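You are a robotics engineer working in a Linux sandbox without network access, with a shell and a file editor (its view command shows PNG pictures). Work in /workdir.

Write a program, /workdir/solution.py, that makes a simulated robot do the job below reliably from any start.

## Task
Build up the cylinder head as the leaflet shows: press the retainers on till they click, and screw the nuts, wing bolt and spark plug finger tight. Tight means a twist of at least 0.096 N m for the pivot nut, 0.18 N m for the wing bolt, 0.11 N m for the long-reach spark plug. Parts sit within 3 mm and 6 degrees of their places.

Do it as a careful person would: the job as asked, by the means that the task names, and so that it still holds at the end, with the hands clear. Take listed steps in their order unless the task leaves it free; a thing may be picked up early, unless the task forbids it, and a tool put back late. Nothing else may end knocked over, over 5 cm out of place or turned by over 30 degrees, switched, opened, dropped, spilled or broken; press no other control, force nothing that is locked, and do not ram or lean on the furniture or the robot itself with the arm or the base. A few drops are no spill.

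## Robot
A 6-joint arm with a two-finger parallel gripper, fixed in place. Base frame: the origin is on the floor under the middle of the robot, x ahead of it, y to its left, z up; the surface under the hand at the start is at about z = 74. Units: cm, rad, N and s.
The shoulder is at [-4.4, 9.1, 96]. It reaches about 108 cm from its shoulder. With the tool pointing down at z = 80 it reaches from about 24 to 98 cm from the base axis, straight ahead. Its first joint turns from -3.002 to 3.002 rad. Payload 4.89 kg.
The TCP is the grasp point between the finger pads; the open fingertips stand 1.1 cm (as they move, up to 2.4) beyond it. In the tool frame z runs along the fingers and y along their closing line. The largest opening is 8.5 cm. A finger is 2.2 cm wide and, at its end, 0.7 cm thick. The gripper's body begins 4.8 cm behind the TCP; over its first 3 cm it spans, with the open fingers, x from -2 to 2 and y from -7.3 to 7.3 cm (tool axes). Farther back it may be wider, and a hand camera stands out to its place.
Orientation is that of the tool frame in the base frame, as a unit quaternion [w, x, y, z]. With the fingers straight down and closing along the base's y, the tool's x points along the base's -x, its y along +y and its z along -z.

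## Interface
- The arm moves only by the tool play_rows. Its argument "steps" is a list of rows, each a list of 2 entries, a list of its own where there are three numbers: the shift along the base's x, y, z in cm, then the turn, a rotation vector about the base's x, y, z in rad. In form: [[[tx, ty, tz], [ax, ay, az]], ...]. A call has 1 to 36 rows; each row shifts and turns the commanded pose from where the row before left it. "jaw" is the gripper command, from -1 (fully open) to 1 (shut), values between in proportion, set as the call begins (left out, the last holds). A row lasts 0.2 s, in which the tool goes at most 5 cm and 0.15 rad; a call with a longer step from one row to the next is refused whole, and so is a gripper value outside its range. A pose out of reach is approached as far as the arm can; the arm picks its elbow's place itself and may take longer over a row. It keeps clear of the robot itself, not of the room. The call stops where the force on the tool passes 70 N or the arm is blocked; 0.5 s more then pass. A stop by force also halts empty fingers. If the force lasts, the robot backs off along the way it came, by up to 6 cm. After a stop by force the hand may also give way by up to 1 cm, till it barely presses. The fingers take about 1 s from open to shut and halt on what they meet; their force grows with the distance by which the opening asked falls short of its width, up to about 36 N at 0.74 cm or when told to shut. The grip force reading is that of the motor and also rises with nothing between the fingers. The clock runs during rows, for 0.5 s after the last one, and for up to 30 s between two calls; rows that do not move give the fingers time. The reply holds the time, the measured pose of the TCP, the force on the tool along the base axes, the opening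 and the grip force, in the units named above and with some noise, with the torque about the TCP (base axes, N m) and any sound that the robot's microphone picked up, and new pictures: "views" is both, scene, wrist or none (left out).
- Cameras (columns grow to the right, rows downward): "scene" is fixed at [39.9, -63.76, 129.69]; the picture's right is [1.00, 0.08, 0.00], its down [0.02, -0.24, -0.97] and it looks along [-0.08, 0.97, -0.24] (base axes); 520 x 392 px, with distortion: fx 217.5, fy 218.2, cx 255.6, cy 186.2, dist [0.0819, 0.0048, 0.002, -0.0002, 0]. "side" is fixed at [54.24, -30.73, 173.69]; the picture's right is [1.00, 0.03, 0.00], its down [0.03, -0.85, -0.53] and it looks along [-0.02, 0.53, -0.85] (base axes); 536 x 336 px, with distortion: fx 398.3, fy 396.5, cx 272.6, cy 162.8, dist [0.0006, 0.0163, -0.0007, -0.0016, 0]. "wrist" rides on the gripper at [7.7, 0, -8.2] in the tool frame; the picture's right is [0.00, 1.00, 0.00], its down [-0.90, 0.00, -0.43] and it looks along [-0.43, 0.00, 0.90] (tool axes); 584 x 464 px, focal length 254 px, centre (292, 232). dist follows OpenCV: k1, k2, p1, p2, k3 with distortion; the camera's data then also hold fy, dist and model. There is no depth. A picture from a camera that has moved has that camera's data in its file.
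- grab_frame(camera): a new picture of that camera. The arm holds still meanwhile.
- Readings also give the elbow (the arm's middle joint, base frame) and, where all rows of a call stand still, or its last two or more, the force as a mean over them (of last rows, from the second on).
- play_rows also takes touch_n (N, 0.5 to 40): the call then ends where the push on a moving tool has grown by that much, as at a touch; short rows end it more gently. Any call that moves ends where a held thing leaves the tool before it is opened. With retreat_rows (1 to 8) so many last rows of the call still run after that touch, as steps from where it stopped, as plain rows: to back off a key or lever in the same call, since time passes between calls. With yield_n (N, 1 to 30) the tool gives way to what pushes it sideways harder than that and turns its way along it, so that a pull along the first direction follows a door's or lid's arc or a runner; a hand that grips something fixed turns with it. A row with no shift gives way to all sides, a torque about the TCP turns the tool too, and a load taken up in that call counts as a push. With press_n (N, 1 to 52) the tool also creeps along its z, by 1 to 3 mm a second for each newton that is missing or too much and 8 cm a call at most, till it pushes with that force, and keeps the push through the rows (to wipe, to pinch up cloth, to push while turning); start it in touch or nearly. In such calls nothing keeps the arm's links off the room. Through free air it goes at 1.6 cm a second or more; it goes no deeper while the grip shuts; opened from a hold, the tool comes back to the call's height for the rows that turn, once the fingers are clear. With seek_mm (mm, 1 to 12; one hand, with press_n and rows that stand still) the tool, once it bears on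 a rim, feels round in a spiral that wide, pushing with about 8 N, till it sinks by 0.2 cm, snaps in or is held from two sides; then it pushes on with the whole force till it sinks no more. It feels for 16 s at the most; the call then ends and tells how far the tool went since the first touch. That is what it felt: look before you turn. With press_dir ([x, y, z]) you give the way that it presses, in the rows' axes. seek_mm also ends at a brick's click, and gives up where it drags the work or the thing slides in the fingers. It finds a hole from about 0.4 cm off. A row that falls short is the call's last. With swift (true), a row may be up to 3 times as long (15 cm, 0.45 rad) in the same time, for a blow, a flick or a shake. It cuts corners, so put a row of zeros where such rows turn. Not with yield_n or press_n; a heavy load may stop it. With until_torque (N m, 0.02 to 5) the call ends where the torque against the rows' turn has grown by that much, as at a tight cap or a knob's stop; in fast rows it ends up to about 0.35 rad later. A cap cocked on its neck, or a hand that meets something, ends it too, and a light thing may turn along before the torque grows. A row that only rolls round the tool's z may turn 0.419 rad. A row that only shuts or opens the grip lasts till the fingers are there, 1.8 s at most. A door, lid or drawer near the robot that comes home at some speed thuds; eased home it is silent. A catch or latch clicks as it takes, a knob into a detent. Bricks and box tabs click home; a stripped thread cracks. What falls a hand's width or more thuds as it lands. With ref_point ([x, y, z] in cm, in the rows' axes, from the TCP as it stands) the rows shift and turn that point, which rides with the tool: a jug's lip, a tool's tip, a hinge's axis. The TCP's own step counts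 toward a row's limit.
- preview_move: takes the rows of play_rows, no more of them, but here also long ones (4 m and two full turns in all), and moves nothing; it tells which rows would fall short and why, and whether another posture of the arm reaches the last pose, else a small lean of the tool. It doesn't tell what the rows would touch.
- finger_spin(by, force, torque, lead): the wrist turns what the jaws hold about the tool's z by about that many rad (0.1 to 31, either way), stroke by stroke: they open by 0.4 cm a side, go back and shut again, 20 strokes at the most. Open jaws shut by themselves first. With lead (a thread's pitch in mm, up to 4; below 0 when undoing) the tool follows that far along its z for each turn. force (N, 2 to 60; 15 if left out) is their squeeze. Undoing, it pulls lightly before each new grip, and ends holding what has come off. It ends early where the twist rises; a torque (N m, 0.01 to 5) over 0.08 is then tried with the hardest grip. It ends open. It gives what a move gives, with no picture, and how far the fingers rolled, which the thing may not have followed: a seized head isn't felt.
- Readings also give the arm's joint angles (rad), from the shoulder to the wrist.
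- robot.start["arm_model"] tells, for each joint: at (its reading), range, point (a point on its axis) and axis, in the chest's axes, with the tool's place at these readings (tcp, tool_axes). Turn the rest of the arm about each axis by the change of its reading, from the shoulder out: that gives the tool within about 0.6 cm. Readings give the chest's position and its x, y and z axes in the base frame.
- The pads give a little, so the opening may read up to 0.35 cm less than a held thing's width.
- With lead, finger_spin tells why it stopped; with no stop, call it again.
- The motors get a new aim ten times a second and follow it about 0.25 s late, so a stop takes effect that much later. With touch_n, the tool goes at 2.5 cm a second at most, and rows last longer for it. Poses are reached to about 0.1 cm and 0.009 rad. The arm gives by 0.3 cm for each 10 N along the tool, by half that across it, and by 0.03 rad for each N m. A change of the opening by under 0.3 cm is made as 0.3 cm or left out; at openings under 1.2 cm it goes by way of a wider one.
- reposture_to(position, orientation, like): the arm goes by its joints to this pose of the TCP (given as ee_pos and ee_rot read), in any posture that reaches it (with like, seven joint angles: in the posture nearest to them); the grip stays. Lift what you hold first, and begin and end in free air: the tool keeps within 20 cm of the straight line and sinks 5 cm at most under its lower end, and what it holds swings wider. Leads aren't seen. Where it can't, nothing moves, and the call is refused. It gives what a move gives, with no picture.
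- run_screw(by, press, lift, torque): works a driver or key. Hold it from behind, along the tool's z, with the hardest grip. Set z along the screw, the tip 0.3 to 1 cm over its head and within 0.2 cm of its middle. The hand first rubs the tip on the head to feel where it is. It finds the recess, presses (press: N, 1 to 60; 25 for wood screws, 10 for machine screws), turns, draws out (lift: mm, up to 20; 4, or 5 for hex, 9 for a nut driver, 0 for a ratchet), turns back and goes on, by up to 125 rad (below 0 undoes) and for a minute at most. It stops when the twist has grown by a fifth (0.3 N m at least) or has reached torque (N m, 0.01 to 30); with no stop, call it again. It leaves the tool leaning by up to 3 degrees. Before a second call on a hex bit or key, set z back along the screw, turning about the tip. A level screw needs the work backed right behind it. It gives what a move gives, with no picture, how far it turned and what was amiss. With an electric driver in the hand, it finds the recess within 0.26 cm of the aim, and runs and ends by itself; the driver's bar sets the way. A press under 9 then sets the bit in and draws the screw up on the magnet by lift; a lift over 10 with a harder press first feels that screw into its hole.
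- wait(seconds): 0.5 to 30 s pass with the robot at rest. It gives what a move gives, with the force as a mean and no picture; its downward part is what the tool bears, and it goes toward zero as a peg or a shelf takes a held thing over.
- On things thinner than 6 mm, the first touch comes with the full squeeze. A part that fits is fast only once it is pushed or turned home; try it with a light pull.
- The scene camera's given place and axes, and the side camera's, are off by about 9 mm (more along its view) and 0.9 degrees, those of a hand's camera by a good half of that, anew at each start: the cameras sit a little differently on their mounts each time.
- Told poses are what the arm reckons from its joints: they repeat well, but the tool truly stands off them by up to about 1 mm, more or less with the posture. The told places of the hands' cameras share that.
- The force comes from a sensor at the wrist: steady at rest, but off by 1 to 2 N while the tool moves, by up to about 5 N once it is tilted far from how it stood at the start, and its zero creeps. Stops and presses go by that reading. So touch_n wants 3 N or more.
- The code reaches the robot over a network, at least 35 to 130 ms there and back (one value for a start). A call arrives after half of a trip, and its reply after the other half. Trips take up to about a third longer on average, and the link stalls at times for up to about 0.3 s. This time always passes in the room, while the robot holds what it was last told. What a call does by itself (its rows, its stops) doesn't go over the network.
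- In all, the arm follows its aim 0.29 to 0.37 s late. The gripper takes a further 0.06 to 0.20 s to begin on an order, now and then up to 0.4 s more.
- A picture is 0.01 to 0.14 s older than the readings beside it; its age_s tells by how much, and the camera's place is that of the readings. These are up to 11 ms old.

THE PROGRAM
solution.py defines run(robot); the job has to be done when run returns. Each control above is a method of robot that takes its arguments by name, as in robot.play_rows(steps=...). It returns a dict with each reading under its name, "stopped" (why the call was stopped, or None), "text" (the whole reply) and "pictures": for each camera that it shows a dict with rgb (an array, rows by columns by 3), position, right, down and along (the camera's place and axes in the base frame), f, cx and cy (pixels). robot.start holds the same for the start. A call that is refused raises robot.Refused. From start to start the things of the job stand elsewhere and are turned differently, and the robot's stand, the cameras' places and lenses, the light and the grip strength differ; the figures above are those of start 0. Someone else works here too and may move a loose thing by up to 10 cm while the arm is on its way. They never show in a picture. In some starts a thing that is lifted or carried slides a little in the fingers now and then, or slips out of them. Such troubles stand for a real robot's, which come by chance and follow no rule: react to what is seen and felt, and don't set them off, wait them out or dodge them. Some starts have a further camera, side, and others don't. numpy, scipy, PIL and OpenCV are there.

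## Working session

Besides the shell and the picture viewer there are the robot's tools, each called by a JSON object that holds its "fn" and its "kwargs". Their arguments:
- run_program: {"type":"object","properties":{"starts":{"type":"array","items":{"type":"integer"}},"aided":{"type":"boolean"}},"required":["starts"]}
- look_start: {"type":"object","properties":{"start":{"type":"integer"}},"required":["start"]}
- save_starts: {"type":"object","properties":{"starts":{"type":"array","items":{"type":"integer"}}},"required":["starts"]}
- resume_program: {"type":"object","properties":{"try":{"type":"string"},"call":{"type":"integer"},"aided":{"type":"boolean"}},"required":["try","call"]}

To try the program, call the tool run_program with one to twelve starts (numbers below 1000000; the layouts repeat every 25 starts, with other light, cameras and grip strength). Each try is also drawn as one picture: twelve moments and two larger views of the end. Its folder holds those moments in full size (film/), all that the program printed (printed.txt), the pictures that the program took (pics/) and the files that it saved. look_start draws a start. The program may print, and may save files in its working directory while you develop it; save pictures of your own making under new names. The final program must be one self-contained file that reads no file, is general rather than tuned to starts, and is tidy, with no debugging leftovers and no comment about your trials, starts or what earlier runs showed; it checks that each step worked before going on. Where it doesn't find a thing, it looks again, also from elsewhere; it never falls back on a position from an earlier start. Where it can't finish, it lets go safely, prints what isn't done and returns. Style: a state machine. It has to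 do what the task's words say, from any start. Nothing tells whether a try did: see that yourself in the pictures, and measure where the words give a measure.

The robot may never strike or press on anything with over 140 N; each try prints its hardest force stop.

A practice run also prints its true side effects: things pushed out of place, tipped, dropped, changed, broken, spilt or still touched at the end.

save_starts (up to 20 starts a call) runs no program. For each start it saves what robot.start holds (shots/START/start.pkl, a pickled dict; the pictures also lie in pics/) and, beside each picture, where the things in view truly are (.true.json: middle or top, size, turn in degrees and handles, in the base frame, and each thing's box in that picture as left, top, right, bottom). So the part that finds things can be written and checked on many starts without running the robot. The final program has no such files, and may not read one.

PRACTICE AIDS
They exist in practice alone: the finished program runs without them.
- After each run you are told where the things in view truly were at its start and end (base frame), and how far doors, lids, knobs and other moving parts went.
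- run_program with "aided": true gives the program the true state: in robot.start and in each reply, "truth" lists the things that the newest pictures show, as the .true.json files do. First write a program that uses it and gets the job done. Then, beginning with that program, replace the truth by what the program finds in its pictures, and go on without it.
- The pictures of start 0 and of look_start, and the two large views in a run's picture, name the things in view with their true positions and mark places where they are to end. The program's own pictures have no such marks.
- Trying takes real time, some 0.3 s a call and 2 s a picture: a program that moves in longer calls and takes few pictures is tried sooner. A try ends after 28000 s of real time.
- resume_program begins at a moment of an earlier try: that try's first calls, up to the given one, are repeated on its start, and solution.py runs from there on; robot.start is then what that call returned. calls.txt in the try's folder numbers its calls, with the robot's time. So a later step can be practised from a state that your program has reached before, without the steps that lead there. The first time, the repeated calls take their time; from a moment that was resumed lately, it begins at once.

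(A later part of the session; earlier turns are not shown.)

```bash
cd /workdir; cat src/40_planner*
```

```text
# ---------------------------------------------------------------------------------------------
# Planning: clearance, routes, grasps and places
# ---------------------------------------------------------------------------------------------

ARM_RADIUS = 5.5
MIDDLE_REACH = 62.0
TRAVEL_MARGINS = (1.8, 1.0)
CARRY_HEIGHT = 4.3
DETOUR = 16.0
STEEPEST = 2.5
LEAST_ROOM = 0.2
BRUSHING = -0.35
APPROACH = 5.0
HOVER = 1.6
RETREAT = 3.5
LET_GO = 0.1
EASY = 2.5
SHALLOW = 0.35
# How the hand may stand to a part, in degrees. A slant is a lean over a lying part's top end, and
# comes with how awkward it is.
LEANS = (0, 12, -12, 24, -24, 36, -36, 48, 54, 58)
ROLLS = (0, 12, -12, 22, -22, 32, -32)
SLANTS = {45: 0, 38: 0.5, 52: 0.5, 28: 2.6, 16: 3.5}


class Hold:
    """A way to take a part: a point between the pads and the closing line (None: any across its
    axis), both in the part's frame, the width there, how far the fingertips go past the point,
    their least height over the part's underside, the posture from which it is fitted so, and the
    end that the hand has to come from (1: the top, -1: the bottom, 0: either)."""

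    def __init__(self, point, closing, width, depth=1.2, floor=0.15, fits=None, end=0):
        self.point, self.closing = np.array(point, float), closing
        self.width, self.depth, self.floor, self.fits, self.end = width, depth, floor, fits, end


HOLDS = {
    "spring": [Hold((0, 0, 1.8), None, 2.3, 0.75, fits="upright"), Hold((0, 0, 1.2), None, 2.3)],
    "retainer": [Hold((0, 0, 0.7), None, 2.35, 0.45, fits="upright"), Hold((0, 0, 0.6), None, 2.35)],
    "nut": [Hold((0, 0, 0.7), heading(turn * DEG), 1.7, 0.5, fits="upright") for turn in (30, 90, 150)]
           + [Hold((0, 0, z), None, 1.9) for z in (0.85, 0.6)],
    "rod": [Hold((0, 0, 9.7), None, 0.6, 1.0, fits="upright"),
            Hold((0, 0, 8.8), None, 0.6, floor=0.05, fits="lying")]
           + [Hold((0, 0, z), None, 0.6, floor=0.05) for z in (5.25, 7, 3.5, 1.7, 0.4, 10)],
    "rocker": [Hold((0, 0, 0.8), (0, 1, 0), 1.9, 0.55, fits="upright"),
               Hold((0, 0, 0.9), (0, 1, 0), 1.9), Hold((0, 0, 0.9), (0, 0, 1), 0.9),
               Hold((0.05, 0, 0.95), (1, 0, 0), 6.35)],
    "gasket": [Hold((x, 0, 0.2), (1, 0, 0), 0.7, 0.3, -0.1, "upright") for x in (-5.03, 5.03)],
    "cover": [Hold((0, 0, 7.5), (1, 0, 0), 3.35, 0.65, fits="upright", end=1),
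              Hold((0, 0, 7.5), (0, 1, 0), 4.6, 0.65, fits="upright", end=1),
              Hold((0, 0, 7.9), (1, 0, 0), 3.35, 0.4, end=1), Hold((0, 0, 7.9), (0, 1, 0), 4.6, 0.4, end=1)]
             + [Hold((x, y, 1.0), unit(np.array([x, y, 0])), 0.55, 1.0, end=-1)
                for x, y in ((5.1, 0), (-5.1, 0), (0, 5.5), (0, -5.5))],
    "bolt": [Hold((0, 0, 9.3), (1, 0, 0), 3.6, 0.8, fits="upright"),
             Hold((0, 0, 9.15), (1, 0, 0), 3.6, floor=0.1, fits="lying"),
             Hold((0, 0, 5.7), None, 0.6, floor=0.1, fits="lying"),
             Hold((0, 0, 6.4), None, 0.6, floor=0.1), Hold((0, 0, 4.0), None, 0.6, floor=0.1)],
    "plug": [Hold((0, 0, 6.6), None, 1.15, 1.0, fits="upright"), Hold((0, 0, 6.0), None, 1.2, fits="lying"),
             Hold((0, 0, 5.5), None, 1.2), Hold((0, 0, 3.4), None, 2.3), Hold((0, 0, 0.7), None, 1.4),
             Hold((0, 0, 4.05), (0, 0, 1), 8.1)],
}


class Grasp:
    def __init__(self, pose, hold, opening, depth, cost):
        self.pose, self.hold, self.opening, self.depth, self.cost = pose, hold, opening, depth, cost

    @property
    def release(self):
        """The opening that lets go of the part."""
        return min(self.hold.width + 0.7, MAX_OPENING)

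    def centred(self, held):
        """The part's pose in the tool frame once the pads have closed on it."""
        if self.hold.closing is None:
            turn = swing(held[:3, 2], unit(held[:3, 2] * [1, 0, 1]))
        else:
            closing = held[:3, :3] @ self.hold.closing
            turn = swing(closing, np.sign(closing * [0, 1, 0]))
        point = apply(held, self.hold.point)
        return shifted(turned(held, turn, point), point * [0, -1, 0])


class Place:
    """Where a part is put: its pose at rest, the turn about the vertical after which it fits as
    well, and how far above the pose it clears everything, has to find its way in, and may stop."""

    def __init__(self, name, pose, period, clear, entry, slack):
        self.name, self.pose = name, pose
        self.clear, self.entry, self.slack = clear, entry, slack
        self.poses = [turned(pose, yaw * UP, pose[:3, 3]) for yaw in np.arange(0, FULL - 0.01, period)]


def straddles(part, pose, opening):
    """Whether the open hand, coming down to the pose, is clear of the part that it is to take."""
    balls = hand_balls(opening)
    return all((part.distance(apply(pose, balls[:, :3]) + rise * UP) - balls[:, 3]).min() > -0.12
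               for rise in (0, APPROACH / 2, APPROACH))


class Planner:
    def __init__(self, arm, bench):
        self.arm, self.bench = arm, bench
        self.kinematics = arm.kinematics

    def clearance(self, poses, opening, skip=(), load=None):
        """For each tool pose the room round the robot and the points it carries (tool frame);
        far below zero if the arm does not reach it."""
        poses = np.asarray(poses).reshape(-1, 4, 4)
        balls = hand_balls(opening)
        if load is not None:
            balls = np.vstack([balls, np.c_[load, np.zeros(len(load))]])
        fine, _, _, links = self.kinematics.solve(poses)
        room = np.full(len(poses), -99.0)
        if fine.any():
            points = np.concatenate([apply_each(poses[fine], balls[:, :3]), links[fine]], 1)
            radii = np.r_[balls[:, 3], np.full(links.shape[1], ARM_RADIUS)]
            over_table = points[..., 2] - self.bench.table + np.where(radii == 0, 0.6, 0)
            room[fine] = (np.minimum(self.bench.distance(points, skip), over_table) - radii).min(1)
        return room

    def room(self, poses, opening, skip, offsets, least=LEAST_ROOM):
        """For each tool pose the least room on the way to it, given as (rise, retreat) offsets."""
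        room = np.full(len(poses), 99.0)
        for rise, retreat in offsets:
            alive = np.flatnonzero(room > least)
            if not len(alive):
                break
            way = [shifted(poses[k], rise * UP - retreat * poses[k][:3, 2]) for k in alive]
            room[alive] = np.minimum(room[alive], self.clearance(way, opening, skip))
        return room

    def sweep(self, a, b, track, step):
        """Poses from a to b over a track of points, with the wrist rolling the way that it can."""
        _, first, last, _ = self.kinematics.solve([a, b])
        (tilt_a, yaw_a), (tilt_b, yaw_b) = tilt_and_yaw(a), tilt_and_yaw(b)
        natural = (first[1] - first[0]) - (last[1] - last[0])
        turn, tilt = natural + wrap(yaw_b - yaw_a - natural), tilt_b - tilt_a
        points = np.vstack([a[:3, 3], *track, b[:3, 3]])
        lengths = np.r_[0, np.cumsum(np.linalg.norm(np.diff(points, axis=0), axis=1) + 1e-6)]
        count = max(1, lengths[-1] / step, (abs(turn) + np.linalg.norm(tilt)) / 0.1)
        shares = np.linspace(0, 1, int(np.ceil(count)) + 1)
        points = np.transpose([np.interp(shares * lengths[-1], lengths, axis) for axis in points.T])
        bearings = np.arctan2(points[:, 1], points[:, 0]) - azimuth(points[0])
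        yaws = yaw_a + bearings + shares * (turn - bearings[-1])
        return np.array([frame(rot(tilt_a + share * tilt) @ hand(yaw), point)
                         for share, yaw, point in zip(shares, yaws, points)])

    def tracks(self, a, b):
        """Tracks from a to b: straight, bent toward the robot, and round the head from all sides."""
        start, goal = a[:3, 3], b[:3, 3]
        yield []
        for pull in (8, 18):
            yield [end - pull * heading(azimuth(end)) for end in (start, goal)]
        for head in self.bench.all("head"):
            centre = np.r_[head.middle[:2], start[2]]
            first, radius = azimuth(start - centre), np.linalg.norm(start - centre)
            for bearing in azimuth(head.pose[:3, 0]) + np.arange(8) * np.pi / 4:
                yield [centre + (radius + share * (DETOUR - radius)) * heading(first + share * wrap(bearing - first))
                       for share in np.linspace(0.2, 1, 5)]

    def drawn_in(self, poses):
        """The poses, drawn toward the middle of the arm's range as far as it takes to have them within reach."""
        poses = poses.copy()
        for _ in range(12):
            beyond = ~self.kinematics.solve(poses)[0]
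            if not beyond.any():
                break
            spots = poses[beyond, :2, 3]
            poses[beyond, :2, 3] += 0.8 * unit(spots) * np.sign(MIDDLE_REACH - np.hypot(*spots.T))[:, None]
        return poses

    def raised(self, poses, margin, opening, skip, load):
        """The poses, lifted so far that they pass over all things; None if the arm can't do that."""
        blocked = np.arange(len(poses))
        for _ in range(30):
            poses = self.drawn_in(poses)
            room = self.clearance(poses[blocked], opening, skip, load)
            blocked = blocked[room < margin]
            if not len(blocked) or room.min() < -90:
                break
            poses[blocked, 2, 3] += 1.2
        if len(blocked):
            return None
        heights = maximum_filter1d(poses[:, 2, 3], 3) if load is not None else poses[:, 2, 3]
        apart = np.linalg.norm(poses[:, None, :2, 3] - poses[:, :2, 3], axis=2)
        poses[:, 2, 3] = (heights - STEEPEST * np.maximum(apart - 2, 0)).max(1)
        poses = self.drawn_in(poses)
        return poses if self.clearance(poses, opening, skip, load).min() > margin / 2 else None

    def fall_risk(self, poses, load):
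        """How much harm it would do if the load slipped somewhere on the way."""
        points = apply_each(poses, load)
        below = points.mean(1) * [1, 1, 0] + (self.bench.table + 5) * UP
        over_head = self.bench.head.distance(below) < np.ptp(load[:, :2], axis=0).min() / 2 + 1.5
        harm = 1 + 0.15 * (points[..., 2].min(1) - self.bench.table) + 8 * over_head
        return np.linalg.norm(np.diff(poses[:, :3, 3], axis=0), axis=1) @ harm[1:]

    def way_out(self, rise):
        """The pose so far above the arm's, or the nearest one to it that is well within reach."""
        above = shifted(self.arm.pose, rise * UP)
        changes = sorted(itertools.product(range(-15, 30), (0, -0.15, 0.15)), key=lambda k: abs(k[0]) + abs(k[1]))
        poses = [shifted(above @ level(0, 0, 0, turn), -pull * heading(azimuth(above[:3, 3])))
                 for pull, turn in changes]
        return poses[self.kinematics.solve(poses)[0].argmax()]

    def route(self, goal, opening, skip=(), load=None):
        """Rows' poses from where the arm is to the goal. A load is carried low, and beside the head
        for as long as can be."""
        start = self.way_out(0)
        step = 4.0 if load is None else 2.5
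        tight = np.minimum(LEAST_ROOM, self.clearance([start, goal], opening, skip, load) - 0.1).clip(-3)
        for margin in TRAVEL_MARGINS:
            ways = []
            for track in self.tracks(start, goal):
                poses = self.sweep(start, goal, track, step)
                if load is not None:
                    lowest = apply_each(poses, load)[..., 2].min(1)
                    poses[1:-1, 2, 3] += self.bench.table + CARRY_HEIGHT - lowest[1:-1]
                poses = self.raised(poses, margin, opening, skip, load)
                if poses is not None and all(
                        self.clearance(line(end, corner, 1.5), opening, skip, load).min() >= least
                        for end, corner, least in zip((start, goal), poses[[0, -1]], tight)):
                    ways.append(poses)
                    if load is None:
                        break
            if ways:
                way = ways[0] if load is None else min(ways, key=lambda poses: self.fall_risk(poses, load))
                corners = [start, *way[:1].repeat(1 + (way[0, 2, 3] > start[2, 3]), 0), *way[1:]]
                corners += [way[-1], goal] if not np.allclose(way[-1], goal, atol=0.01) else []
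                return [pose for a, b in zip(corners, corners[1:]) for pose in line(a, b, step + 0.5, 0.145)]
        raise NoWay("there is no free way for the arm")

    def viewpoint(self, point, yaw):
        """A tool pose with the camera at the point or as near to it as there is room, else the present one."""
        changes = itertools.product(range(-30, 49, 3), (0, 3, 7, 12), (0, 30, -30, 70, -70))
        for pull, rise, turn in sorted(changes, key=lambda k: max(k[0], -3 * k[0]) + k[1] + abs(k[2]) / 6):
            rotation = hand(yaw + turn * DEG)
            origin = point - rotation @ CAMERA_PLACE
            pose = frame(rotation, origin + rise * UP - pull * heading(azimuth(origin)))
            if self.clearance([pose], MAX_OPENING)[0] > 2.5:
                return pose
        return self.arm.pose

    def grasp_pose(self, part, hold, rotation, opening, deepest):
        """The tool pose that has the hold's point between the pads, as deep as is allowed. A point
        that lies low is taken by the lower corners of a leaning hand's pads."""
        point = apply(part.pose, hold.point)
        across, closing, along = rotation.T
        sine, cosine = abs(across[2]), -along[2]
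        floor = max(part.bottom + hold.floor, self.bench.table + 0.05)
        height = point[2] - floor - (opening / 2 + PAD_THICKNESS) * abs(closing[2])
        inset = PAD_HALF_WIDTH - 0.6 * min(sine / 0.7, 1) * (part.kind in SHAFTS)
        depth = min(deepest, (height - inset * sine) / cosine)
        if depth < 0.2 and sine > 0.1:
            depth = min(0.2, height / (sine + cosine))
            inset = min(inset, (height - depth * cosine) / sine)
        if depth < 0.13 or hold.end and hold.end * along @ part.pose[:3, 2] > -0.35:
            return None
        sideways = (PAD_HALF_WIDTH - inset) * np.sign(across[2])
        return frame(rotation, point + sideways * across - (fingertip(hold.width) - depth) * along)

    def hand_angles(self, part, hold, direct):
        """Yaws, leans and rolls of a hand that closes the way the hold asks, and how awkward each is."""
        axis = part.pose[:3, 2]
        closing = np.zeros(3) if hold.closing is None else part.pose[:3, :3] @ hold.closing
        if direct and part.on_its_side:
            return [(azimuth(axis) + np.pi * behind, (-slant if behind else slant) * DEG, 0, awkward + behind)
                    for slant, awkward in SLANTS.items() for behind in (0, 1) if abs(closing[2]) < 0.12]
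        if hold.closing is not None:
            slope = np.arcsin(0.999 * closing[2]) if abs(closing[2]) > 0.15 else 0.0
            ways = [(azimuth(closing) - side * 90 * DEG, side * slope) for side in (-1, 1)]
        elif abs(axis[2]) < 0.95:
            ways = [(azimuth(axis) + turn, roll * DEG) for turn in (0, np.pi) for roll in ROLLS]
        else:
            ways = [(yaw * DEG, 0.0) for yaw in range(0, 360, 15)]
        return [(yaw, lean * DEG, roll, (abs(lean) + 2 * abs(roll) / DEG) / 15)
                for yaw, roll in ways for lean in ((0,) if direct else LEANS) if abs(roll) < 50 * DEG]

    def grasp_options(self, part, direct, spares):
        """All grasps that suit the part's shape, whatever stands round it."""
        posture = "lying" if part.on_its_side else "upright" if part.upright else "upset"
        for rank, hold in enumerate(HOLDS[part.kind]):
            if direct and hold.fits != posture:
                continue
            depths = {hold.depth, min(hold.depth, SHALLOW)} if part.askew else {hold.depth}
            for (*angles, awkward), spare, deepest in itertools.product(
                    self.hand_angles(part, hold, direct), spares, depths):
                opening = min(hold.width + spare, MAX_OPENING)
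                pose = self.grasp_pose(part, hold, hand(*angles), opening, deepest)
                if pose is not None and (hold.end < 0 or straddles(part, pose, opening)):
                    depth = fingertip(hold.width) - apply(inverse(pose) @ part.pose, hold.point)[2]
                    awkward += EASY * part.askew if direct else 0.2 * rank + 15 * max(0, 0.3 - depth)
                    awkward += 3 * sum(len(line(pose, failed, 0.5)) < 3 for failed in part.failed_grasps)
                    awkward += (hold.fits not in (posture, None)) + (spare < 1) + (deepest < hold.depth)
                    yield Grasp(pose, hold, opening, depth, awkward)

    def grasps(self, part, direct, least=LEAST_ROOM):
        """The grasps that have room, best first. A direct one lets the part be fitted from it."""
        options = list(self.grasp_options(part, direct, (1.6, 0.8) if least > 0 else (0.55,)))
        skip = [part] + (self.bench.all("stand") if part.kind == "gasket" else [])
        found = []
        for opening in {grasp.opening for grasp in options}:
            group = [grasp for grasp in options if grasp.opening == opening]
            poses = [grasp.pose for grasp in group]
            room = self.room(poses, opening, skip, [(0, 0), (1.5, 0), (3, 0), (APPROACH, 0)], least)
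            for grasp, spare, roll in zip(group, room, self.kinematics.solve(poses)[2]):
                if spare > least:
                    grasp.cost += 4 * max(0, 0.7 - spare)
                    found.append((grasp.cost + 0.15 * abs(roll - self.arm.roll), grasp))
        return [grasp for _, grasp in sorted(found, key=lambda entry: entry[0])]

    def easy_grasps(self, part):
        return [grasp for grasp in self.grasps(part, True)[:12] if grasp.cost < EASY]

    def placements(self, part, grasp, held, place, least=LEAST_ROOM):
        """The poses of the part in the place that leave the hand room, the best first."""
        tools = [pose @ inverse(held) for pose in place.poses]
        way = [(0, 0), (0, RETREAT / 2), (0, RETREAT), (place.clear / 2, 0), (place.clear + HOVER, 0)]
        room = self.room(tools, grasp.release, [part], way, least)
        cost = 4 * np.maximum(0, 0.8 - room) + 0.3 * abs(self.kinematics.solve(tools)[2])
        return [place.poses[k] for k in np.argsort(cost) if room[k] > least]

    def fits(self, part, grasp, held, place):
        """Whether the hand can put the part into the place from above."""
        return place.pose[2, :3] @ held[2, :3] < -0.15 and bool(self.placements(part, grasp, held, place))

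    def choose(self, part, grasps, places):
        """The first of the places that one of the grasps can bring the part to, and that grasp."""
        for place in places:
            for grasp in grasps:
                if self.fits(part, grasp, inverse(grasp.pose) @ part.pose, place):
                    return grasp, place
        return None

    def free_spots(self, radius, near, skip=()):
        """Points on the table, in easy reach and among the things on it, with room round them."""
        grid = apply(self.bench.head.pose, [(x, y, 0) for x in range(-30, 16, 2) for y in range(-46, 25, 2)])
        grid = grid[[cv2.pointPolygonTest(self.bench.area, tuple(point[:2]), True) > 1 for point in grid]]
        grid[:, 2] = self.bench.table
        room = self.bench.distance(grid + 0.5 * UP, skip, radius + 8) - radius
        strain = abs(np.hypot(*grid.T[:2]) - MIDDLE_REACH).clip(12)
        cost = np.linalg.norm(grid - near, axis=1) - 4 * room + 2 * strain
        spots = []
        for k in np.argsort(cost + 100 * (room < 2)):
            if room[k] > 0.3 and all(np.linalg.norm(grid[k] - spot) > 6 for spot in spots):
                spots.append(grid[k])
        return spots[:5]

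    def rests(self, part, righting=True):
        """Places on the table for the part: as it lies, or a quarter turn nearer to upright."""
        if part.kind in SHAFTS:
            rolls = [np.sign(part.roll) * 90 * DEG] * (part.kind == "bolt") + [part.roll]
            rests = [lying(part.kind, roll) for roll in rolls]
        elif part.upside_down:
            rolls = (90, 270) if part.kind == "rocker" else (0, 90, 180, 270)
            rests = [lying(part.kind, roll * DEG) for roll in rolls] if righting else [overturned(part.kind)]
        else:
            rests = [lying(part.kind, part.roll) if part.on_its_side and not righting else STANDING]
        spots = self.free_spots(part.shape.radius, part.middle, [part])
        for spot, turn, rest in itertools.product(spots, range(0, 360, 30), rests):
            centred = shifted(rest, -apply(rest, part.shape.middle) * [1, 1, 0])
            yaw = azimuth(self.bench.head.pose[:3, 0]) + turn * DEG
            yield Place("table", level(*(spot + LET_GO * UP), yaw) @ centred, FULL, 2.0, 0.6, 1.0)

    def choose_rest(self, part, grasps, goals, righting=True, tries=None):
        """A grasp and a place on the table from where the part can be brought to one of the goals,
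        if need be by way of further such places."""
        former, tries = (part.pose, part.askew), tries or itertools.count()
        for place in self.rests(part, righting) if grasps else ():
            found = self.choose(part, grasps, [place])
            if found:
                part.pose, part.askew = shifted(place.pose, -LET_GO * UP), False
                if part.upright or part.kind in SHAFTS:
                    handy = self.choose(part, self.easy_grasps(part), goals)
                else:
                    handy = self.choose_rest(part, self.grasps(part, False), goals, tries=tries)
                part.pose, part.askew = former
                if handy or next(tries) > 130:
                    return handy and found
        return None
```

```bash
cd /workdir; cat src/50_vision* src/55_search*
```

```text
# ---------------------------------------------------------------------------------------------
# Seeing
# ---------------------------------------------------------------------------------------------

# Brightness and two colour differences; the latter count for more, as shadows leave them alone.
OPPONENT = np.array([[1 / 3, 1 / 3, 1 / 3], [1.0, -1.0, 0.0], [0.35, 0.35, -0.7]], np.float32)


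def gripper(opening):
    """The gripper's shape in the tool frame. It hides things; only its pads' edges are looked for."""
    tip, half = fingertip(opening), opening / 2
    spread = opening / MAX_OPENING

    def strip(depth, y0, y1):
        return oblong(depth, (y1 - y0) / 2) + (0, (y0 + y1) / 2)

    face = np.vstack([oblong(1.1, 1.875, 0.5)[:8], oblong(1.1, 1.875)[2:]])
    solids = [prism(oblong(3.9, 5.5, 2), -9, -5.6, role="plain")]
    for yaw in (0, np.pi):
        finger = [prism(face, -half - 0.74, -half - 0.04, (0, tip - 1.875)).moved(ON_EDGE),
                  Solid(strip(0.9, half + 0.75, half + 1.9), strip(0.8, half + 0.75, half + 1.4),
                        tip - 3.8, tip - 0.7, "plain"),
                  Solid(strip(2.0, 0.4 + spread, 6.6), strip(1.5, half + 0.3, half + 2.8),
                        -6.5, tip - 4.2, "plain")]
        solids += [solid.moved(level(0, 0, 0, yaw)) for solid in finger]
    return Shape(solids)


def sample(image, pixels):
    """The image's values at any array of pixel positions."""
    flat = np.asarray(pixels, np.float32).reshape(-1, 2)
    padded = np.vstack([flat, np.zeros((-len(flat) % 512 + 512, 2), np.float32)]).reshape(-1, 512, 2)
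    values = cv2.remap(image, padded, None, cv2.INTER_LINEAR)
    return values.reshape(-1, *image.shape[2:])[:len(flat)].reshape(*np.shape(pixels)[:-1], *image.shape[2:])


def edge_field(colour, noise):
    """At each pixel the edge's direction, doubled, as a vector that is near 1 long on a clear edge."""
    gx, gy = (cv2.Sobel(colour, cv2.CV_32F, *order, scale=1 / 8) for order in ((1, 0), (0, 1)))
    xx, yy, xy = (gx * gx).sum(2), (gy * gy).sum(2), (gx * gy).sum(2)
    return np.dstack([xx - yy, 2 * xy]) / (xx + yy + noise ** 2)[..., None]


def doubled(normals):
    return np.stack([normals[..., 0] ** 2 - normals[..., 1] ** 2, 2 * normals[..., 0] * normals[..., 1]], -1)


def log_colour(colours):
    red, green, blue = np.log(colours.reshape(-1, 3) + 4.0).T
    return np.median([red - green, blue - green, (red + green + blue) / 3], 1)


class Camera:
    """How the wrist camera sits: as told, and how far it truly stands off that."""

    def __init__(self):
        self.offset = np.zeros(6)
        self.mounts = []

    def correction(self, offset=None):
        offset = self.offset if offset is None else offset
        return frame(rot(offset[3:]), offset[:3])

    @property
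    def mount(self):
        mean = np.mean(self.mounts, 0)
        return frame(Rotation.from_matrix(mean[:3, :3]).as_matrix(), mean[:3, 3])


class View:
    """A picture of the wrist camera."""

    def __init__(self, camera, picture, tool, opening):
        axes = np.array([picture["right"], picture["down"], picture["along"]]).T
        self.camera = camera
        self.told = frame(Rotation.from_matrix(axes).as_matrix(), picture["position"])
        camera.mounts.append(inverse(tool) @ self.told)
        self.tool = self.told @ inverse(camera.mount)
        self.gripper = Thing("gripper", self.tool, gripper(opening))
        self.rgb = np.ascontiguousarray(picture["rgb"], np.uint8)
        self.size = np.array(self.rgb.shape[1::-1])
        self.focal, self.centre = picture["f"], np.array([picture["cx"], picture["cy"]]) - 0.5
        self.colour = cv2.GaussianBlur(cv2.transform(self.rgb.astype(np.float32), OPPONENT), (0, 0), 0.8)
        slope = np.linalg.norm(np.diff(self.colour[:self.size[1] // 2], axis=1), axis=2)
        self.noise = np.float32(2.5 * np.median(slope))
        self.field = edge_field(self.colour, self.noise)
        self.usual = log_colour(self.rgb[:self.size[1] // 2:4, ::4])

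    @property
    def pose(self):
        return self.told @ self.camera.correction()

    def project(self, points, pose=None):
        local = apply(inverse(self.pose if pose is None else pose), points)
        return self.centre + self.focal * local[..., :2] / np.maximum(local[..., 2:], 0.5)

    def inside(self, pixels, margin=4):
        return ((pixels > margin) & (pixels < self.size - margin)).all(-1)

    def open_area(self, things=(), margin=5):
        """1 at the pixels that neither the gripper nor one of the things covers. The head's base
        plate counts as open, for parts may lie on it."""
        area = np.ones(self.rgb.shape[:2], np.uint8)
        for thing in [self.gripper, *things]:
            for corners in thing.shape.corners[thing.kind == "head":]:
                hull = cv2.convexHull(self.project(apply(thing.pose, corners)).astype(np.int32))
                cv2.fillConvexPoly(area, hull, 0)
        return cv2.erode(area, np.ones((margin, margin), np.uint8))

    def features(self):
        """Rays to the picture's distinct spots, and their descriptors."""
        sift = cv2.SIFT_create(1200, contrastThreshold=0.008, enable_precise_upscale=True)
        spots, descriptors = sift.detectAndCompute(cv2.cvtColor(self.rgb, cv2.COLOR_RGB2GRAY),
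                                                   self.open_area(margin=21))
        pixels = np.array([spot.pt for spot in spots]).reshape(-1, 2)
        return unit(np.c_[(pixels - self.centre) / self.focal, np.ones(len(pixels))]), descriptors


class Outline:
    """The edge points of a thing that one view should show, with their normals in the picture."""

    def __init__(self, thing, view, others):
        eye = view.pose[:3, 3]
        shown = thing.shape.outline(apply(inverse(thing.pose), eye))
        points = apply(thing.pose, thing.shape.edges[shown, 0])
        pixels = view.project(points)
        along = view.project(points + 0.01 * thing.shape.edges[shown, 1] @ thing.pose[:3, :3].T) - pixels
        length = 100 * np.linalg.norm(along, axis=1) * np.linalg.norm(points - eye, axis=1) / view.focal
        keep = view.inside(pixels) & (length > 0.3)
        sight = unit(eye - thing.middle)
        for other in [view.gripper, *others]:
            aside = np.linalg.norm(np.cross(other.middle - thing.middle, sight))
            if other is not thing and keep.any() and aside < other.shape.radius + thing.shape.radius:
                keep[keep] = ~other.hides(points[keep], eye)
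        self.view, self.index = view, shown[keep]
        self.share = keep.mean() if len(keep) else 0.0
        self.points, self.weights = thing.shape.edges[self.index, 0], np.minimum(length[keep], 1)
        self.normals = unit(along[keep])[:, ::-1] * (1, -1)

    def agreement(self, poses):
        """For each pose of the thing, how well each point lies on an edge of its direction."""
        pixels = self.view.project(apply_each(poses, self.points))
        return (sample(self.view.field, pixels) * doubled(self.normals)).sum(-1)

    def nearest_edges(self, pose, reach):
        """For each point the place along its normal where the picture has an edge, and its weight."""
        pixels = self.view.project(apply(pose, self.points))
        steps = np.arange(-reach - 1, reach + 1.01, 0.5)
        across = pixels[:, None] + steps[:, None] * self.normals[:, None]
        sideways = (self.normals[:, ::-1] * (1, -1))[:, None]
        profile = sum(sample(self.view.colour, across + k * sideways) for k in (-1, 0, 1)) / 3
        slope = np.linalg.norm(profile[:, 2:] - profile[:, :-2], axis=2)
        middle = slope[:, 1:-1]
        peaks = np.where((middle >= slope[:, :-2]) & (middle >= slope[:, 2:]), middle, 0)
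        merit = peaks / (peaks + 2 * self.view.noise) * np.exp(-0.5 * (steps[2:-2] / reach) ** 2)
        best, rows = merit.argmax(1), np.arange(len(pixels))
        before, peak, after = (slope[rows, best + k] for k in range(3))
        offset = steps[best + 2] + 0.25 * (before - after) / np.minimum(before - 2 * peak + after, -1e-6)
        strength = peaks[rows, best] ** 2
        return ((pixels * self.normals).sum(1) + np.where(strength > 0, offset, 0),
                strength / (strength + (2 * self.view.noise) ** 2))


class Doubt:
    """How far a pose may be off: spreads along and about three axes through a pivot."""

    def __init__(self, pose, pivot, shift, turn, axes=np.eye(3)):
        self.pose, self.pivot = pose, pivot
        self.shifts, self.turns = axes * np.asarray(shift, float), axes * np.asarray(turn, float)

    def poses(self, amounts):
        """The poses that are off by so many spreads, six numbers to a row."""
        turn = Rotation.from_rotvec(amounts[:, 3:] @ self.turns.T).as_matrix()
        poses = np.tile(np.eye(4), (len(amounts), 1, 1))
        poses[:, :3, :3] = turn @ self.pose[:3, :3]
        poses[:, :3, 3] = self.pivot + turn @ (self.pose[:3, 3] - self.pivot) + amounts[:, :3] @ self.shifts.T
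        return poses


def outlines(thing, views, others):
    found = [Outline(thing, view, others) for view in views]
    return [outline for outline in found if len(outline.points) >= 8]


def likeness(seen, poses):
    """For each pose, how well the views show the outlines there: 0 by chance, 1 at best."""
    if not seen:
        return np.zeros(len(poses))
    return np.average(np.hstack([outline.agreement(poses) for outline in seen]), 1,
                      np.hstack([outline.weights for outline in seen]))


def fit(thing, views, others, doubt, tries=400):
    """Moves the thing, within the doubt, to where its edges lie on those of the pictures.
    Gives its likeness there."""
    amounts, scatter = np.zeros(6), 1.0
    random = np.random.default_rng(0)
    for _ in range(3):
        thing.pose = doubt.poses(amounts[None])[0]
        seen = outlines(thing, views, others)
        if not seen:
            return 0.0
        trials = amounts + np.vstack([np.zeros(6), scatter * random.normal(size=(tries, 6))])
        amounts = trials[np.argmax(likeness(seen, doubt.poses(trials)) - 0.003 * (trials ** 2).sum(1))]
        scatter *= 0.4
    for reach in (3.0, 2.0, 1.5, 1.5):
        thing.pose = doubt.poses(amounts[None])[0]
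        seen = outlines(thing, views, others)
        if not seen:
            return 0.0
        targets, weights = np.hstack([outline.nearest_edges(thing.pose, reach) for outline in seen])
        for _ in range(3):
            poses = doubt.poses(amounts + np.vstack([np.zeros(6), 0.01 * np.eye(6)]))
            places = np.hstack([(outline.view.project(apply_each(poses, outline.points)) * outline.normals).sum(-1)
                                for outline in seen])
            error, slopes = targets - places[0], (places[1:] - places[0]) / 0.01
            weighted = slopes * weights / (1 + (error / (0.35 * reach)) ** 2)
            amounts = amounts + np.linalg.solve(weighted @ slopes.T + 4 * np.eye(6), weighted @ error - 4 * amounts)
    thing.pose = doubt.poses(amounts[None])[0]
    return likeness(seen, thing.pose[None])[0]


def calibrate(camera, views):
    """Finds how the camera truly sits from spots that several views share. Gives the table's height."""
    features = [view.features() for view in views]
    pairs = []
    for (a, (rays_a, keys_a)), (b, (rays_b, keys_b)) in itertools.combinations(zip(views, features), 2):
        if 4 < gap(a.told, b.told) < 45 and min(len(rays_a), len(rays_b)) > 2:
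            pairs += [(a.told, rays_a[best.queryIdx], b.told, rays_b[best.trainIdx])
                      for best, second in cv2.BFMatcher().knnMatch(keys_a, keys_b, k=2)
                      if best.distance < 0.72 * second.distance]
    if len(pairs) < 40:
        return None
    told_a, rays_a, told_b, rays_b = map(np.array, zip(*pairs))
    axes = camera.mount[:3, :3]
    *across_tool, along_tool = axes @ camera.offset[:3]

    def widened(free):
        """The whole offset; its part along the tool does not show in pictures and stays as it is."""
        return np.r_[np.r_[free[:2], along_tool] @ axes, free[2:]]

    def sights(offset):
        a, b = told_a @ camera.correction(offset), told_b @ camera.correction(offset)
        return (a[:, :3, 3], np.einsum("nij,nj->ni", a[:, :3, :3], rays_a),
                b[:, :3, 3], np.einsum("nij,nj->ni", b[:, :3, :3], rays_b))

    def misses(offset):
        eye_a, a, eye_b, b = sights(offset)
        across_a, across_b = np.cross(unit(eye_b - eye_a), a), np.cross(unit(eye_b - eye_a), b)
        miss = (across_a * b).sum(1) / np.sqrt((across_a ** 2 + across_b ** 2).sum(1) + 1e-6)
        return np.r_[views[0].focal * miss, offset * np.repeat([0.6, 30], 3)]

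    free = np.r_[across_tool, camera.offset[3:]]
    for scale in (4, 1.5, 0.5):
        free = least_squares(lambda free: misses(widened(free)), free, loss="cauchy", f_scale=scale,
                             x_scale=[1, 1, 0.02, 0.02, 0.02]).x
    camera.offset = widened(free)
    eye_a, a, eye_b, b = sights(camera.offset)
    normal = np.cross(a, b)
    good = (abs(misses(camera.offset)[:-6]) < 1) & (np.linalg.norm(normal, axis=1) > 0.15)
    ranges = (np.cross(eye_b - eye_a, b) * normal).sum(1)[good] / (normal ** 2).sum(1)[good]
    heights = eye_a[good, 2] + ranges * a[good, 2]
    if len(heights) < 20:
        return None
    support = np.exp(-((heights[:, None] - heights) / 0.25) ** 2).sum(1)
    return float(np.median(heights[abs(heights - heights[support.argmax()]) < 0.3]))


class Chart:
    """The views' edges laid onto level planes over a square of the table, to search things on."""

    def __init__(self, views, table, centre, half, cell, known=()):
        self.table, self.cell = table, cell
        self.count = fft.next_fast_len(int(2 * half / cell))
        self.corner = np.asarray(centre[:2]) - cell * self.count / 2
        self.views = [(view, view.open_area(known).astype(np.float32)) for view in views]
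        self.spectra = {}

    def spectrum(self, height):
        if height not in self.spectra:
            total = np.zeros((self.count, self.count, 2), np.float32)
            weights = np.full((self.count, self.count), 0.02, np.float32)
            steps = self.cell * np.arange(self.count, dtype=np.float32)
            for view, area in self.views:
                back = inverse(view.pose)
                origin = apply(back, [*self.corner, self.table + height])
                plane = np.c_[back[:3, :2] * self.cell, origin]
                lens = np.array([[view.focal, 0, view.centre[0]], [0, view.focal, view.centre[1]], [0, 0, 1]])
                colour, shown = (cv2.warpPerspective(image, lens @ plane, weights.shape,
                                                     flags=cv2.INTER_LINEAR | cv2.WARP_INVERSE_MAP)
                                 for image in (view.colour, area))
                x, y, z = (view.pose[:3, 3] - [*self.corner, self.table + height]).astype(np.float32)
                squared = (steps - x) ** 2 + (steps[:, None] - y) ** 2 + z ** 2
                weight = cv2.erode(shown, None) * (z ** 2 / squared) ** 2 * (900 / squared)
                weight *= origin[2] + back[2, 0] * steps + back[2, 1] * steps[:, None] > 1
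                total += weight[..., None] * edge_field(colour, view.noise * view.focal * self.cell / np.sqrt(squared))
                weights += weight
            field = cv2.GaussianBlur(total / weights[..., None], (0, 0), 0.6)
            self.spectra[height] = fft.fft2(field[..., 0] + 1j * field[..., 1])
        return self.spectra[height]

    def search(self, kind, rest, period, count, within=np.inf):
        """The likeliest poses of a thing that rests so, turned any way about the vertical, with its
        middle within some distance of the chart's."""
        shape = SHAPES[kind]
        rest = shifted(rest, -apply(rest, shape.middle) * [1, 1, 0])
        edges = shape.edges[shape.outline(apply(inverse(rest), 500 * UP))]
        points, directions = apply(rest, edges[:, 0]), edges[:, 1] @ rest[:3, :3].T
        grade = 1.5 * self.cell
        heights = np.round(np.round(points[:, 2] / grade) * grade, 2)
        useful = np.hypot(directions[:, 0], directions[:, 1]) > 0.5
        layers = sorted(set(heights), key=lambda height: -(useful & (heights == height)).sum())[:3]
        useful &= np.isin(heights, layers)
        places = (points[:, 0] + 1j * points[:, 1]) / self.cell
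        phases = -np.exp(2j * np.arctan2(directions[:, 1], directions[:, 0])) / useful.sum()
        best = np.zeros((self.count, self.count), np.float32)
        yaws = np.zeros_like(best)
        turns = max(1, int(period * abs(places).max() / 2))
        for yaw in np.arange(turns) * period / turns:
            product = 0
            for height in layers:
                chosen = useful & (heights == height)
                cells = np.round(places[chosen] * np.exp(1j * yaw))
                kernel = np.zeros(best.shape, np.complex64)
                np.add.at(kernel, (cells.imag.astype(int), cells.real.astype(int)), phases[chosen] * np.exp(2j * yaw))
                product = product + self.spectrum(height) * fft.fft2(kernel).conj()
            match = fft.ifft2(product).real
            yaws[match > best] = yaw
            np.maximum(best, match, out=best)
        best *= self.cell * np.hypot(*np.indices(best.shape) - self.count / 2) < within
        reach = int(0.9 / self.cell) * 2 + 3
        rows, columns = np.nonzero((best == cv2.dilate(best, np.ones((reach, reach)))) & (best > 0.1))
        order = np.argsort(-best[rows, columns])[:count]
        return [level(*(self.corner + self.cell * np.array([column, row])), self.table, yaws[row, column]) @ rest
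                for row, column in zip(rows[order], columns[order])]


# How things rest, each with the turn after which it looks the same: first as they are laid out,
# then as they may lie after a fall.
RESTS = {
    "head": [(STANDING, FULL)],
    "rack": [(STANDING, FULL)],
    "leaflet": [(frame(rot([0, -LEAFLET_SLOPE, 0])), FULL)],
    "cover": [(STANDING, np.pi), (overturned("cover"), np.pi),
              (lying("cover"), FULL), (lying("cover", 90 * DEG), FULL)],
    "gasket": [(level(0, 0, STAND_HEIGHT), np.pi), (STANDING, np.pi)],
    "spring": [(STANDING, 0), (lying("spring"), np.pi)],
    "retainer": [(STANDING, 0), (overturned("retainer"), 0), (lying("retainer"), FULL)],
    "nut": [(STANDING, 60 * DEG), (lying("nut"), np.pi)],
    "rocker": [(STANDING, FULL), (overturned("rocker"), FULL),
               (lying("rocker", 90 * DEG), FULL), (lying("rocker", -90 * DEG), FULL)],
    "rod": [(lying("rod"), np.pi)],
    "bolt": [(lying("bolt", 90 * DEG), FULL), (lying("bolt", 90 * DEG, 0.65), FULL)],
    "plug": [(lying("plug"), FULL), (lying("plug", lift=0.65), FULL)],
}
# Each thing's colour against the bench's: the logarithms of red over green, of blue over green,
# and of the brightness.
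STEEL = (-0.1, 0.12, 0.0)
TINTS = {
    "head": (-0.11, 0.14, -0.2), "rack": (-0.29, 0.41, -0.1), "leaflet": (-0.15, 0.18, 0.5),
    "cover": (0.71, 0.12, -0.4), "gasket": (0.2, -0.11, -0.2), "spring": (-0.38, -0.16, -0.3),
    "retainer": (0.02, 0.07, -0.75), "rocker": (0.02, -0.22, -0.2), "nut": STEEL, "rod": STEEL,
    "bolt": STEEL, "plug": STEEL,
}


def tint(thing, seen):
    """The thing's colour just inside its edges, against the picture's usual colour."""
    tints = []
    for outline in seen:
        point, _, first, second = thing.shape.edges[outline.index].transpose(1, 0, 2)
        inner = np.vstack([point + 0.22 * way for way in (-unit(first + second), unit(first - second))])
        inner = inner[thing.shape.contains(inner)]
        if len(inner):
            view = outline.view
            colours = sample(view.rgb, view.project(apply(thing.pose, inner)))
            tints.append(log_colour(colours) - view.usual)
    return np.median(tints, 0) if tints else np.full(3, 9.0)
```

```bash
cd /workdir; cat src/57_change* src/58_eyes*
```

```text
class Change:
    """Where a view differs from one taken before from the same place, apart from things that are
    known to have moved, and the view with no edges elsewhere."""

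    def __init__(self, before, stock, view, bench):
        ground = [(x, y, 25) for x in (-9, 9) for y in (-9, 9)]
        mapping = cv2.getPerspectiveTransform(*(each.project(apply(view.pose, ground)).astype(np.float32)
                                                for each in (before, view)))
        old = cv2.warpPerspective(before.colour, mapping, tuple(view.size), borderMode=cv2.BORDER_REPLICATE)
        old *= np.median(view.colour[..., 0]) / np.median(old[..., 0])
        excess = np.maximum(view.colour - cv2.dilate(old, None), cv2.erode(old, None) - view.colour).clip(0)
        moved = [thing for these, those in ((stock, bench.things), (bench.things, stock)) for thing in these
                 if not any(other.kind == thing.kind and np.linalg.norm(other.middle - thing.middle) < 0.7
                            for other in those)]
        self.valid = view.open_area(moved)
        differs = (np.linalg.norm(excess, axis=2) > 6 + 2 * view.noise).astype(np.uint8)
        differs = cv2.morphologyEx(differs, cv2.MORPH_CLOSE, np.ones((7, 7), np.uint8))
        self.mask = cv2.dilate(differs, None) * self.valid
        self.view = copy.copy(view)
        self.view.field = view.field * cv2.dilate(self.mask, None)[..., None]


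class Silhouette:
    """Where a view shows the colour of a part that is much more colourful than all round it."""

    def __init__(self, view, kind):
        logs = np.log(view.rgb + 4.0)
        hue = logs[..., ::2] - logs[..., 1:2] - view.usual[:2] - TINTS[kind][:2]
        self.view, self.valid = view, view.open_area()
        self.mask = cv2.medianBlur((np.linalg.norm(hue, axis=2) < 0.35).astype(np.uint8), 5) * self.valid


def batches(array, size=4000):
    """The array in pieces that are small enough to work on at once."""
    return [array[first:first + size] for first in range(0, len(array), size)]


def marked_space(traces, bench, corner, cell, counts):
    """A grid of cells, true where most of the views that see the cell show a change or a silhouette."""
    def marked(points):
        shown, seen = np.zeros((2, len(points)))
        for trace in traces:
            pixels = trace.view.project(points)
            sees = sample(trace.valid, pixels) > 0
            for thing in bench.things:
                sees[sees] = ~thing.hides(points[sees], trace.view.pose[:3, 3])
            shown, seen = shown + sees * sample(trace.mask, pixels), seen + sees
        return (shown > 0.6 * seen + 0.5) & (bench.distance(points, bench.unseen, 1.0) > -0.4)

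    cells = corner + cell * np.indices(counts, np.float32).reshape(3, -1).T
    votes = np.concatenate([sum(sample(trace.mask, trace.view.project(batch)) for trace in traces)
                            for batch in batches(cells)])
    space = np.zeros(len(cells), bool)
    for index in batches(np.flatnonzero(votes >= 2)):
        space[index] = marked(cells[index])
    return space.reshape(counts)


def poses_filling(kind, space, corner, cell, count):
    """Poses, of any orientation, in which a thing lies as far as can be inside the true cells."""
    random = np.random.default_rng(0)
    shape, apart = SHAPES[kind], distance_transform_edt(~space) * cell
    points = random.uniform(-shape.radius, shape.radius, (200000, 3)) + shape.middle
    points = points[shape.distance(points) < 0][:60] - shape.middle

    def fill(turns, middles, blur):
        places = (points @ turns.transpose(0, 2, 1) + middles[:, None] - corner) / cell
        index = np.clip(np.round(places), 0, np.array(space.shape) - 1).astype(int)
        return (1 / (1 + (apart[tuple(index.T)] / blur) ** 2)).mean(0) - (places[..., 2] < -1).mean(1)

    turns = Rotation.random(20000, random).as_matrix()
    turns[::2] = (Rotation.from_rotvec(random.uniform(0, FULL, (10000, 1)) * UP).as_matrix()
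                  @ random.choice([rest[:3, :3] for rest, _ in RESTS[kind]], 10000))
    middles = (corner + cell * random.choice(np.argwhere(space), 20000)
               - np.einsum("nij,nj->ni", turns, random.choice(points, 20000)))
    results = []
    for k in np.argsort(-fill(turns, middles, 0.2 * shape.radius))[:3 * count]:
        turn, middle = turns[k], middles[k]
        for spread in np.geomspace(0.25, 0.03, 8):
            steps = np.vstack([np.zeros(6), random.normal(0, spread, (150, 6))])
            trials = Rotation.from_rotvec(steps[:, :3]).as_matrix() @ turn, middle + 0.6 * shape.radius * steps[:, 3:]
            scores = fill(*trials, 0.2 + spread * shape.radius)
            turn, middle = (each[scores.argmax()] for each in trials)
        results.append((scores.max(), frame(turn, middle - turn @ shape.middle)))
    return [pose for _, pose in sorted(results, key=lambda result: -result[0])[:count]]


# Turns about its own axis, in degrees, after which a thing looks much the same.
TWINS = {"head": (90, 180, 270), "rack": (180,), "cover": (90,), "gasket": (90,), "rocker": (180,),
         "nut": (20, 40), "bolt": (30, 60, 90, 120, 150), "plug": (30,)}
# The least merit of a true find.
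MERITS = {"head": 0.45, "rack": 0.45, "leaflet": 0.4, "cover": 0.35, "gasket": 0.25, "spring": 0.15,
          "retainer": 0.25, "nut": 0.12, "rocker": 0.22, "rod": 0.25, "bolt": 0.22, "plug": 0.2}


def resting(thing, spread):
    """The doubt about a thing that stands or lies on something."""
    axis = thing.pose[:3, 2]
    if thing.askew:
        return Doubt(thing.pose, thing.middle, [spread] * 3, [min(0.25, 1.5 * spread / thing.shape.radius)] * 3)
    if thing.kind == "leaflet":
        return Doubt(thing.pose, thing.pose[:3, 3], (2 * spread, 2 * spread, 0.2), (0, 0.03, 0.1 * spread),
                     rot(azimuth(axis) * UP))
    if thing.kind in SHAFTS and not thing.on_its_side:
        return Doubt(thing.pose, thing.pose[:3, 3], (0.05, 0.05, 0.1), (0.025, 0.025, 0.15 * (thing.kind != "rod")))
    yaw = min(0.15, 1.2 * spread / thing.shape.radius)
    if thing.on_its_side:
        return Doubt(thing.pose, thing.middle, (spread, spread, 0.2), (0.15, 0.06, yaw), rot(azimuth(axis) * UP))
    return Doubt(thing.pose, thing.middle, (spread, spread, 0.04),
                 (0, 0, 0 if thing.kind in ("spring", "retainer") else yaw))


def lying_flat(thing, table):
    """The doubt about a thing on its side, if nothing but the table is under it."""
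    axes = rot(azimuth(thing.pose[:3, 2]) * UP)
    pose = frame(axes, table * UP) @ lying(thing.kind, thing.roll)
    pose = shifted(pose, (thing.middle - apply(pose, thing.shape.middle)) * [1, 1, 0])
    return Doubt(pose, apply(pose, thing.shape.middle), (0.1, 0.1, 0.02), (0.05, 0.001, 0.02), axes)


class Eyes:
    """Takes pictures with the wrist camera and finds things in them."""

    def __init__(self, arm, bench):
        self.arm, self.bench = arm, bench
        self.camera = Camera()

    def snap(self):
        picture = self.arm.picture()
        return View(self.camera, picture, self.arm.pose, self.arm.width)

    def best_views(self, thing, views, count=5):
        """The nearest views that show most of the thing."""
        def distance(view):
            return np.linalg.norm(view.pose[:3, 3] - thing.middle)

        views = sorted((view for view in views if view.inside(view.project(thing.middle), 0)), key=distance)
        seen = outlines(thing, views[:2 * count], self.bench.things)
        seen.sort(key=lambda outline: distance(outline.view) / outline.share)
        return [outline.view for outline in seen[:count]]

    def settle(self, thing, views, spread, twins=False):
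        """Fits a thing at rest, if asked also turned to its look-alike poses. Gives its likeness."""
        starts = [thing.pose]
        if twins:
            starts += [thing.pose @ level(0, 0, 0, turn * DEG) for turn in TWINS.get(thing.kind, ())]
            if thing.kind in ("bolt", "plug") and not thing.upright:
                starts += [turned(pose, np.pi * UP, thing.middle) for pose in starts]
        results = []
        for thing.pose in starts:
            results.append((fit(thing, views, self.bench.things, resting(thing, spread)), thing.pose))
        best, pose = max(results, key=lambda result: result[0])
        thing.pose = pose
        if twins and thing.on_its_side and thing.kind in SHAFTS and not thing.askew:
            flat = fit(thing, views, self.bench.things, lying_flat(thing, self.bench.table))
            if flat < 0.8 * best:
                thing.pose = pose
        return best

    def home_in(self, thing, views, twins=False):
        """Fits a thing whose pose is only roughly known; a large one that lies askew takes several rounds."""
        for spread in (1.2, 0.8, 0.5) if thing.askew and thing.shape.radius > 6 else ():
            self.settle(thing, views, spread)
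        return self.settle(thing, views, 0.28, twins)

    def merit(self, thing, views):
        """How sure it is that the thing stands there, by its edges and its colour. Steel may glare
        and mirrors what it lies on, so colour counts for less if that is not the table."""
        seen = outlines(thing, views, self.bench.things)
        if len(seen) < 2:
            return 0.0
        merit = likeness(seen, thing.pose[None])[0]
        if thing.kind != "head":
            spread = np.array([0.16, 0.16, 1.2 if TINTS[thing.kind] is STEEL else 0.6]) * (2.5 if thing.askew else 1)
            merit *= np.exp(-0.5 * (((tint(thing, seen) - TINTS[thing.kind]) / spread) ** 2).sum())
        return merit

    def find(self, kinds, views, centre, half, cell, fallen=False):
        """Searches a square of the table for one thing for each entry of kinds, and adds those that
        it finds to the bench. Gives them."""
        if not kinds:
            return []
        chart = Chart(views, self.bench.table, centre, half, cell, self.bench.things)
        candidates = []
        for kind in sorted(set(kinds)):
            for rest, period in RESTS[kind][:None if fallen else 1]:
                for pose in chart.search(kind, rest, period, 3 + 3 * kinds.count(kind)):
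                    thing = Thing(kind, pose)
                    close = self.best_views(thing, views)
                    self.settle(thing, close, 1.2 * cell)
                    candidates.append((self.merit(thing, close) / MERITS[kind], thing, close))
        wanted, found = list(kinds), []
        for merit, thing, close in sorted(candidates, key=lambda entry: -entry[0] * entry[1].shape.radius ** 0.5):
            if merit > 1 and thing.kind in wanted and (thing.kind == "leaflet" or self.bench.admits(thing)):
                self.settle(thing, close, cell, twins=True)
                wanted.remove(thing.kind)
                found.append(thing)
                self.bench.things.append(thing)
        return found

    def find_askew(self, kind, traces, centre):
        """Adds to the bench a thing that has fallen near the point and may lie anyhow, on anything."""
        cell, counts = 0.35, (150, 150, 80)
        corner = np.r_[centre[:2] - cell * counts[0] / 2, self.bench.table + 0.15]
        space = marked_space(traces, self.bench, corner, cell, counts)
        candidates = []
        for pose in poses_filling(kind, space, corner, cell, 24) if space.any() else ():
            thing = Thing(kind, pose, askew=True)
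            close = self.best_views(thing, [trace.view for trace in traces])
            self.home_in(thing, close)
            candidates.append((self.merit(thing, close) * self.bench.admits(thing), thing))
        merit, thing = max(candidates, key=lambda entry: entry[0], default=(0, None))
        if merit > 0.22:
            self.bench.things.append(thing)

    def identify(self, part, views):
        """Tries every way in which a part may lie about where it seems to be, and takes the one that
        explains most of the edges. Gives its likeness."""
        bench, kind, radius = self.bench, part.kind, part.shape.radius
        starts = [(part.pose, part.askew), (part.pose, True)]
        for ground in {bench.table, part.bottom if part.bottom > bench.table + 0.3 else bench.table}:
            chart = Chart(views, ground, part.middle, 2 * radius + 3, 0.08 + 0.02 * radius)
            starts += [(pose, askew) for rest, period in RESTS[kind]
                       for pose in chart.search(kind, rest, period, 2, 1.5 + 0.15 * radius)
                       for askew in {ground > bench.table, kind in SHAFTS or ground > bench.table}]
        results = [(0, 0, *starts[0])]
        for part.pose, part.askew in starts:
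            score = self.home_in(part, views, twins=True) - 0.05 * part.askew
            seen = outlines(part, views, bench.things)
            if len(seen) > 1 and bench.admits(part):
                evidence = (score - 0.22) * sum(outline.weights.sum() for outline in seen)
                results.append((evidence, score, part.pose, part.askew))
        _, score, part.pose, part.askew = max(results, key=lambda result: result[0])
        if kind in REVERSIBLE and part.pose[2, 2] < 0:
            part.pose = turned(part.pose, np.pi * part.pose[:3, 0], apply(part.pose, part.shape.middle * UP))
        if part.pose[2, 2] > np.cos(5 * DEG):
            part.askew = False
            if kind not in SHAFTS:
                part.pose = turned(part.pose, swing(part.pose[:3, 2], UP), part.middle)
        elif bench.room_round(part) < 0.15:
            part.askew = True
        return score

    def review(self, views):
        """Takes off the bench the loose things that the views no longer show."""
        for thing in [thing for thing in self.bench.things if thing.kind in (*NAMES, "rack") and not thing.fitted]:
            close = self.best_views(thing, views)
            if len(close) > 1 and self.settle(thing, close, 0.2) < 0.2:
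                self.bench.things.remove(thing)

    def find_at(self, thing, views):
        """Adds the thing to the bench if the views show it about where its pose is."""
        close = self.best_views(thing, views)
        self.settle(thing, close, 0.2, twins=True)
        if self.merit(thing, close) > MERITS[thing.kind]:
            self.bench.things.append(thing)

    def confirm(self, thing, views):
        """Fits a thing to close views. Tells whether the newest of them shows it there."""
        self.settle(thing, views, 0.25, twins=True)
        return likeness(outlines(thing, views[-1:], self.bench.things), thing.pose[None])[0] > 0.2

    def in_hand(self, part, held, hold, shaken):
        """The pose of the held part in the tool frame, as a picture shows it now. It is taken to
        have slid or swivelled in the fingers only if it fits clearly better so. The pads set a
        part straight between them, but not the bolt by the tips of its wings."""
        view = self.snap()
        start, axes = view.tool @ held, view.tool[:3, :3]
        point = apply(start, hold.point)
        cocked = 0.03 if part.kind == "bolt" and hold.closing is not None else 0.007
        doubts = [(0.0, Doubt(start, point, (0.07, 0.04, 0.07), (cocked, 0.008, cocked), axes))]
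        for way in {tuple(np.round(way, 1)) for way in (axes[:, 2], -UP)}:
            way = unit(np.array(way))
            doubts += [(0.06, Doubt(shifted(start, slide * way), point + slide * way, (0.08, 0.04, 0.2),
                                    (cocked, 0.02, cocked), rot(swing(axes[:, 2], way)) @ axes))
                       for slide in (-0.5, 0.4, 0.9)]
        if shaken or part.kind != "rod":
            doubts.append((0.1, Doubt(start, point, (0.3, 0.04, 0.3), (cocked, 0.08, cocked), axes)))
        seen, results = Thing(part.kind, start), []
        for handicap, doubt in doubts:
            results.append((fit(seen, [view], [], doubt, 800) - handicap, seen.pose))
        return inverse(view.tool) @ max(results, key=lambda result: result[0])[1]

    def inspect(self, part, views, starts):
        """Fits a part that has been put on, from each of some poses. Gives its best likeness, or 0 if
        what is there has another colour."""
        yaw = 0.15 if part.kind in ("nut", "bolt", "plug") else 0.05 * (part.kind in TWINS)
        results = []
        for part.pose in starts:
            doubt = Doubt(part.pose, part.middle, (0.15, 0.15, 0.2), (0.02, 0.02, yaw))
            results.append((fit(part, views, self.bench.things, doubt), part.pose))
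        best, part.pose = max(results, key=lambda result: result[0])
        hue = tint(part, outlines(part, views, self.bench.things)) - TINTS[part.kind]
        return best * (np.hypot(*hue[:2]) < 0.3)

    def raise_bench(self, rise):
        """Corrects the height of all that was seen, and the camera's place along the tool."""
        self.camera.offset[:3] -= rise * self.camera.mount[2, :3]
        self.bench.table += rise
        for thing in self.bench.things:
            thing.pose = shifted(thing.pose, rise * UP)
```

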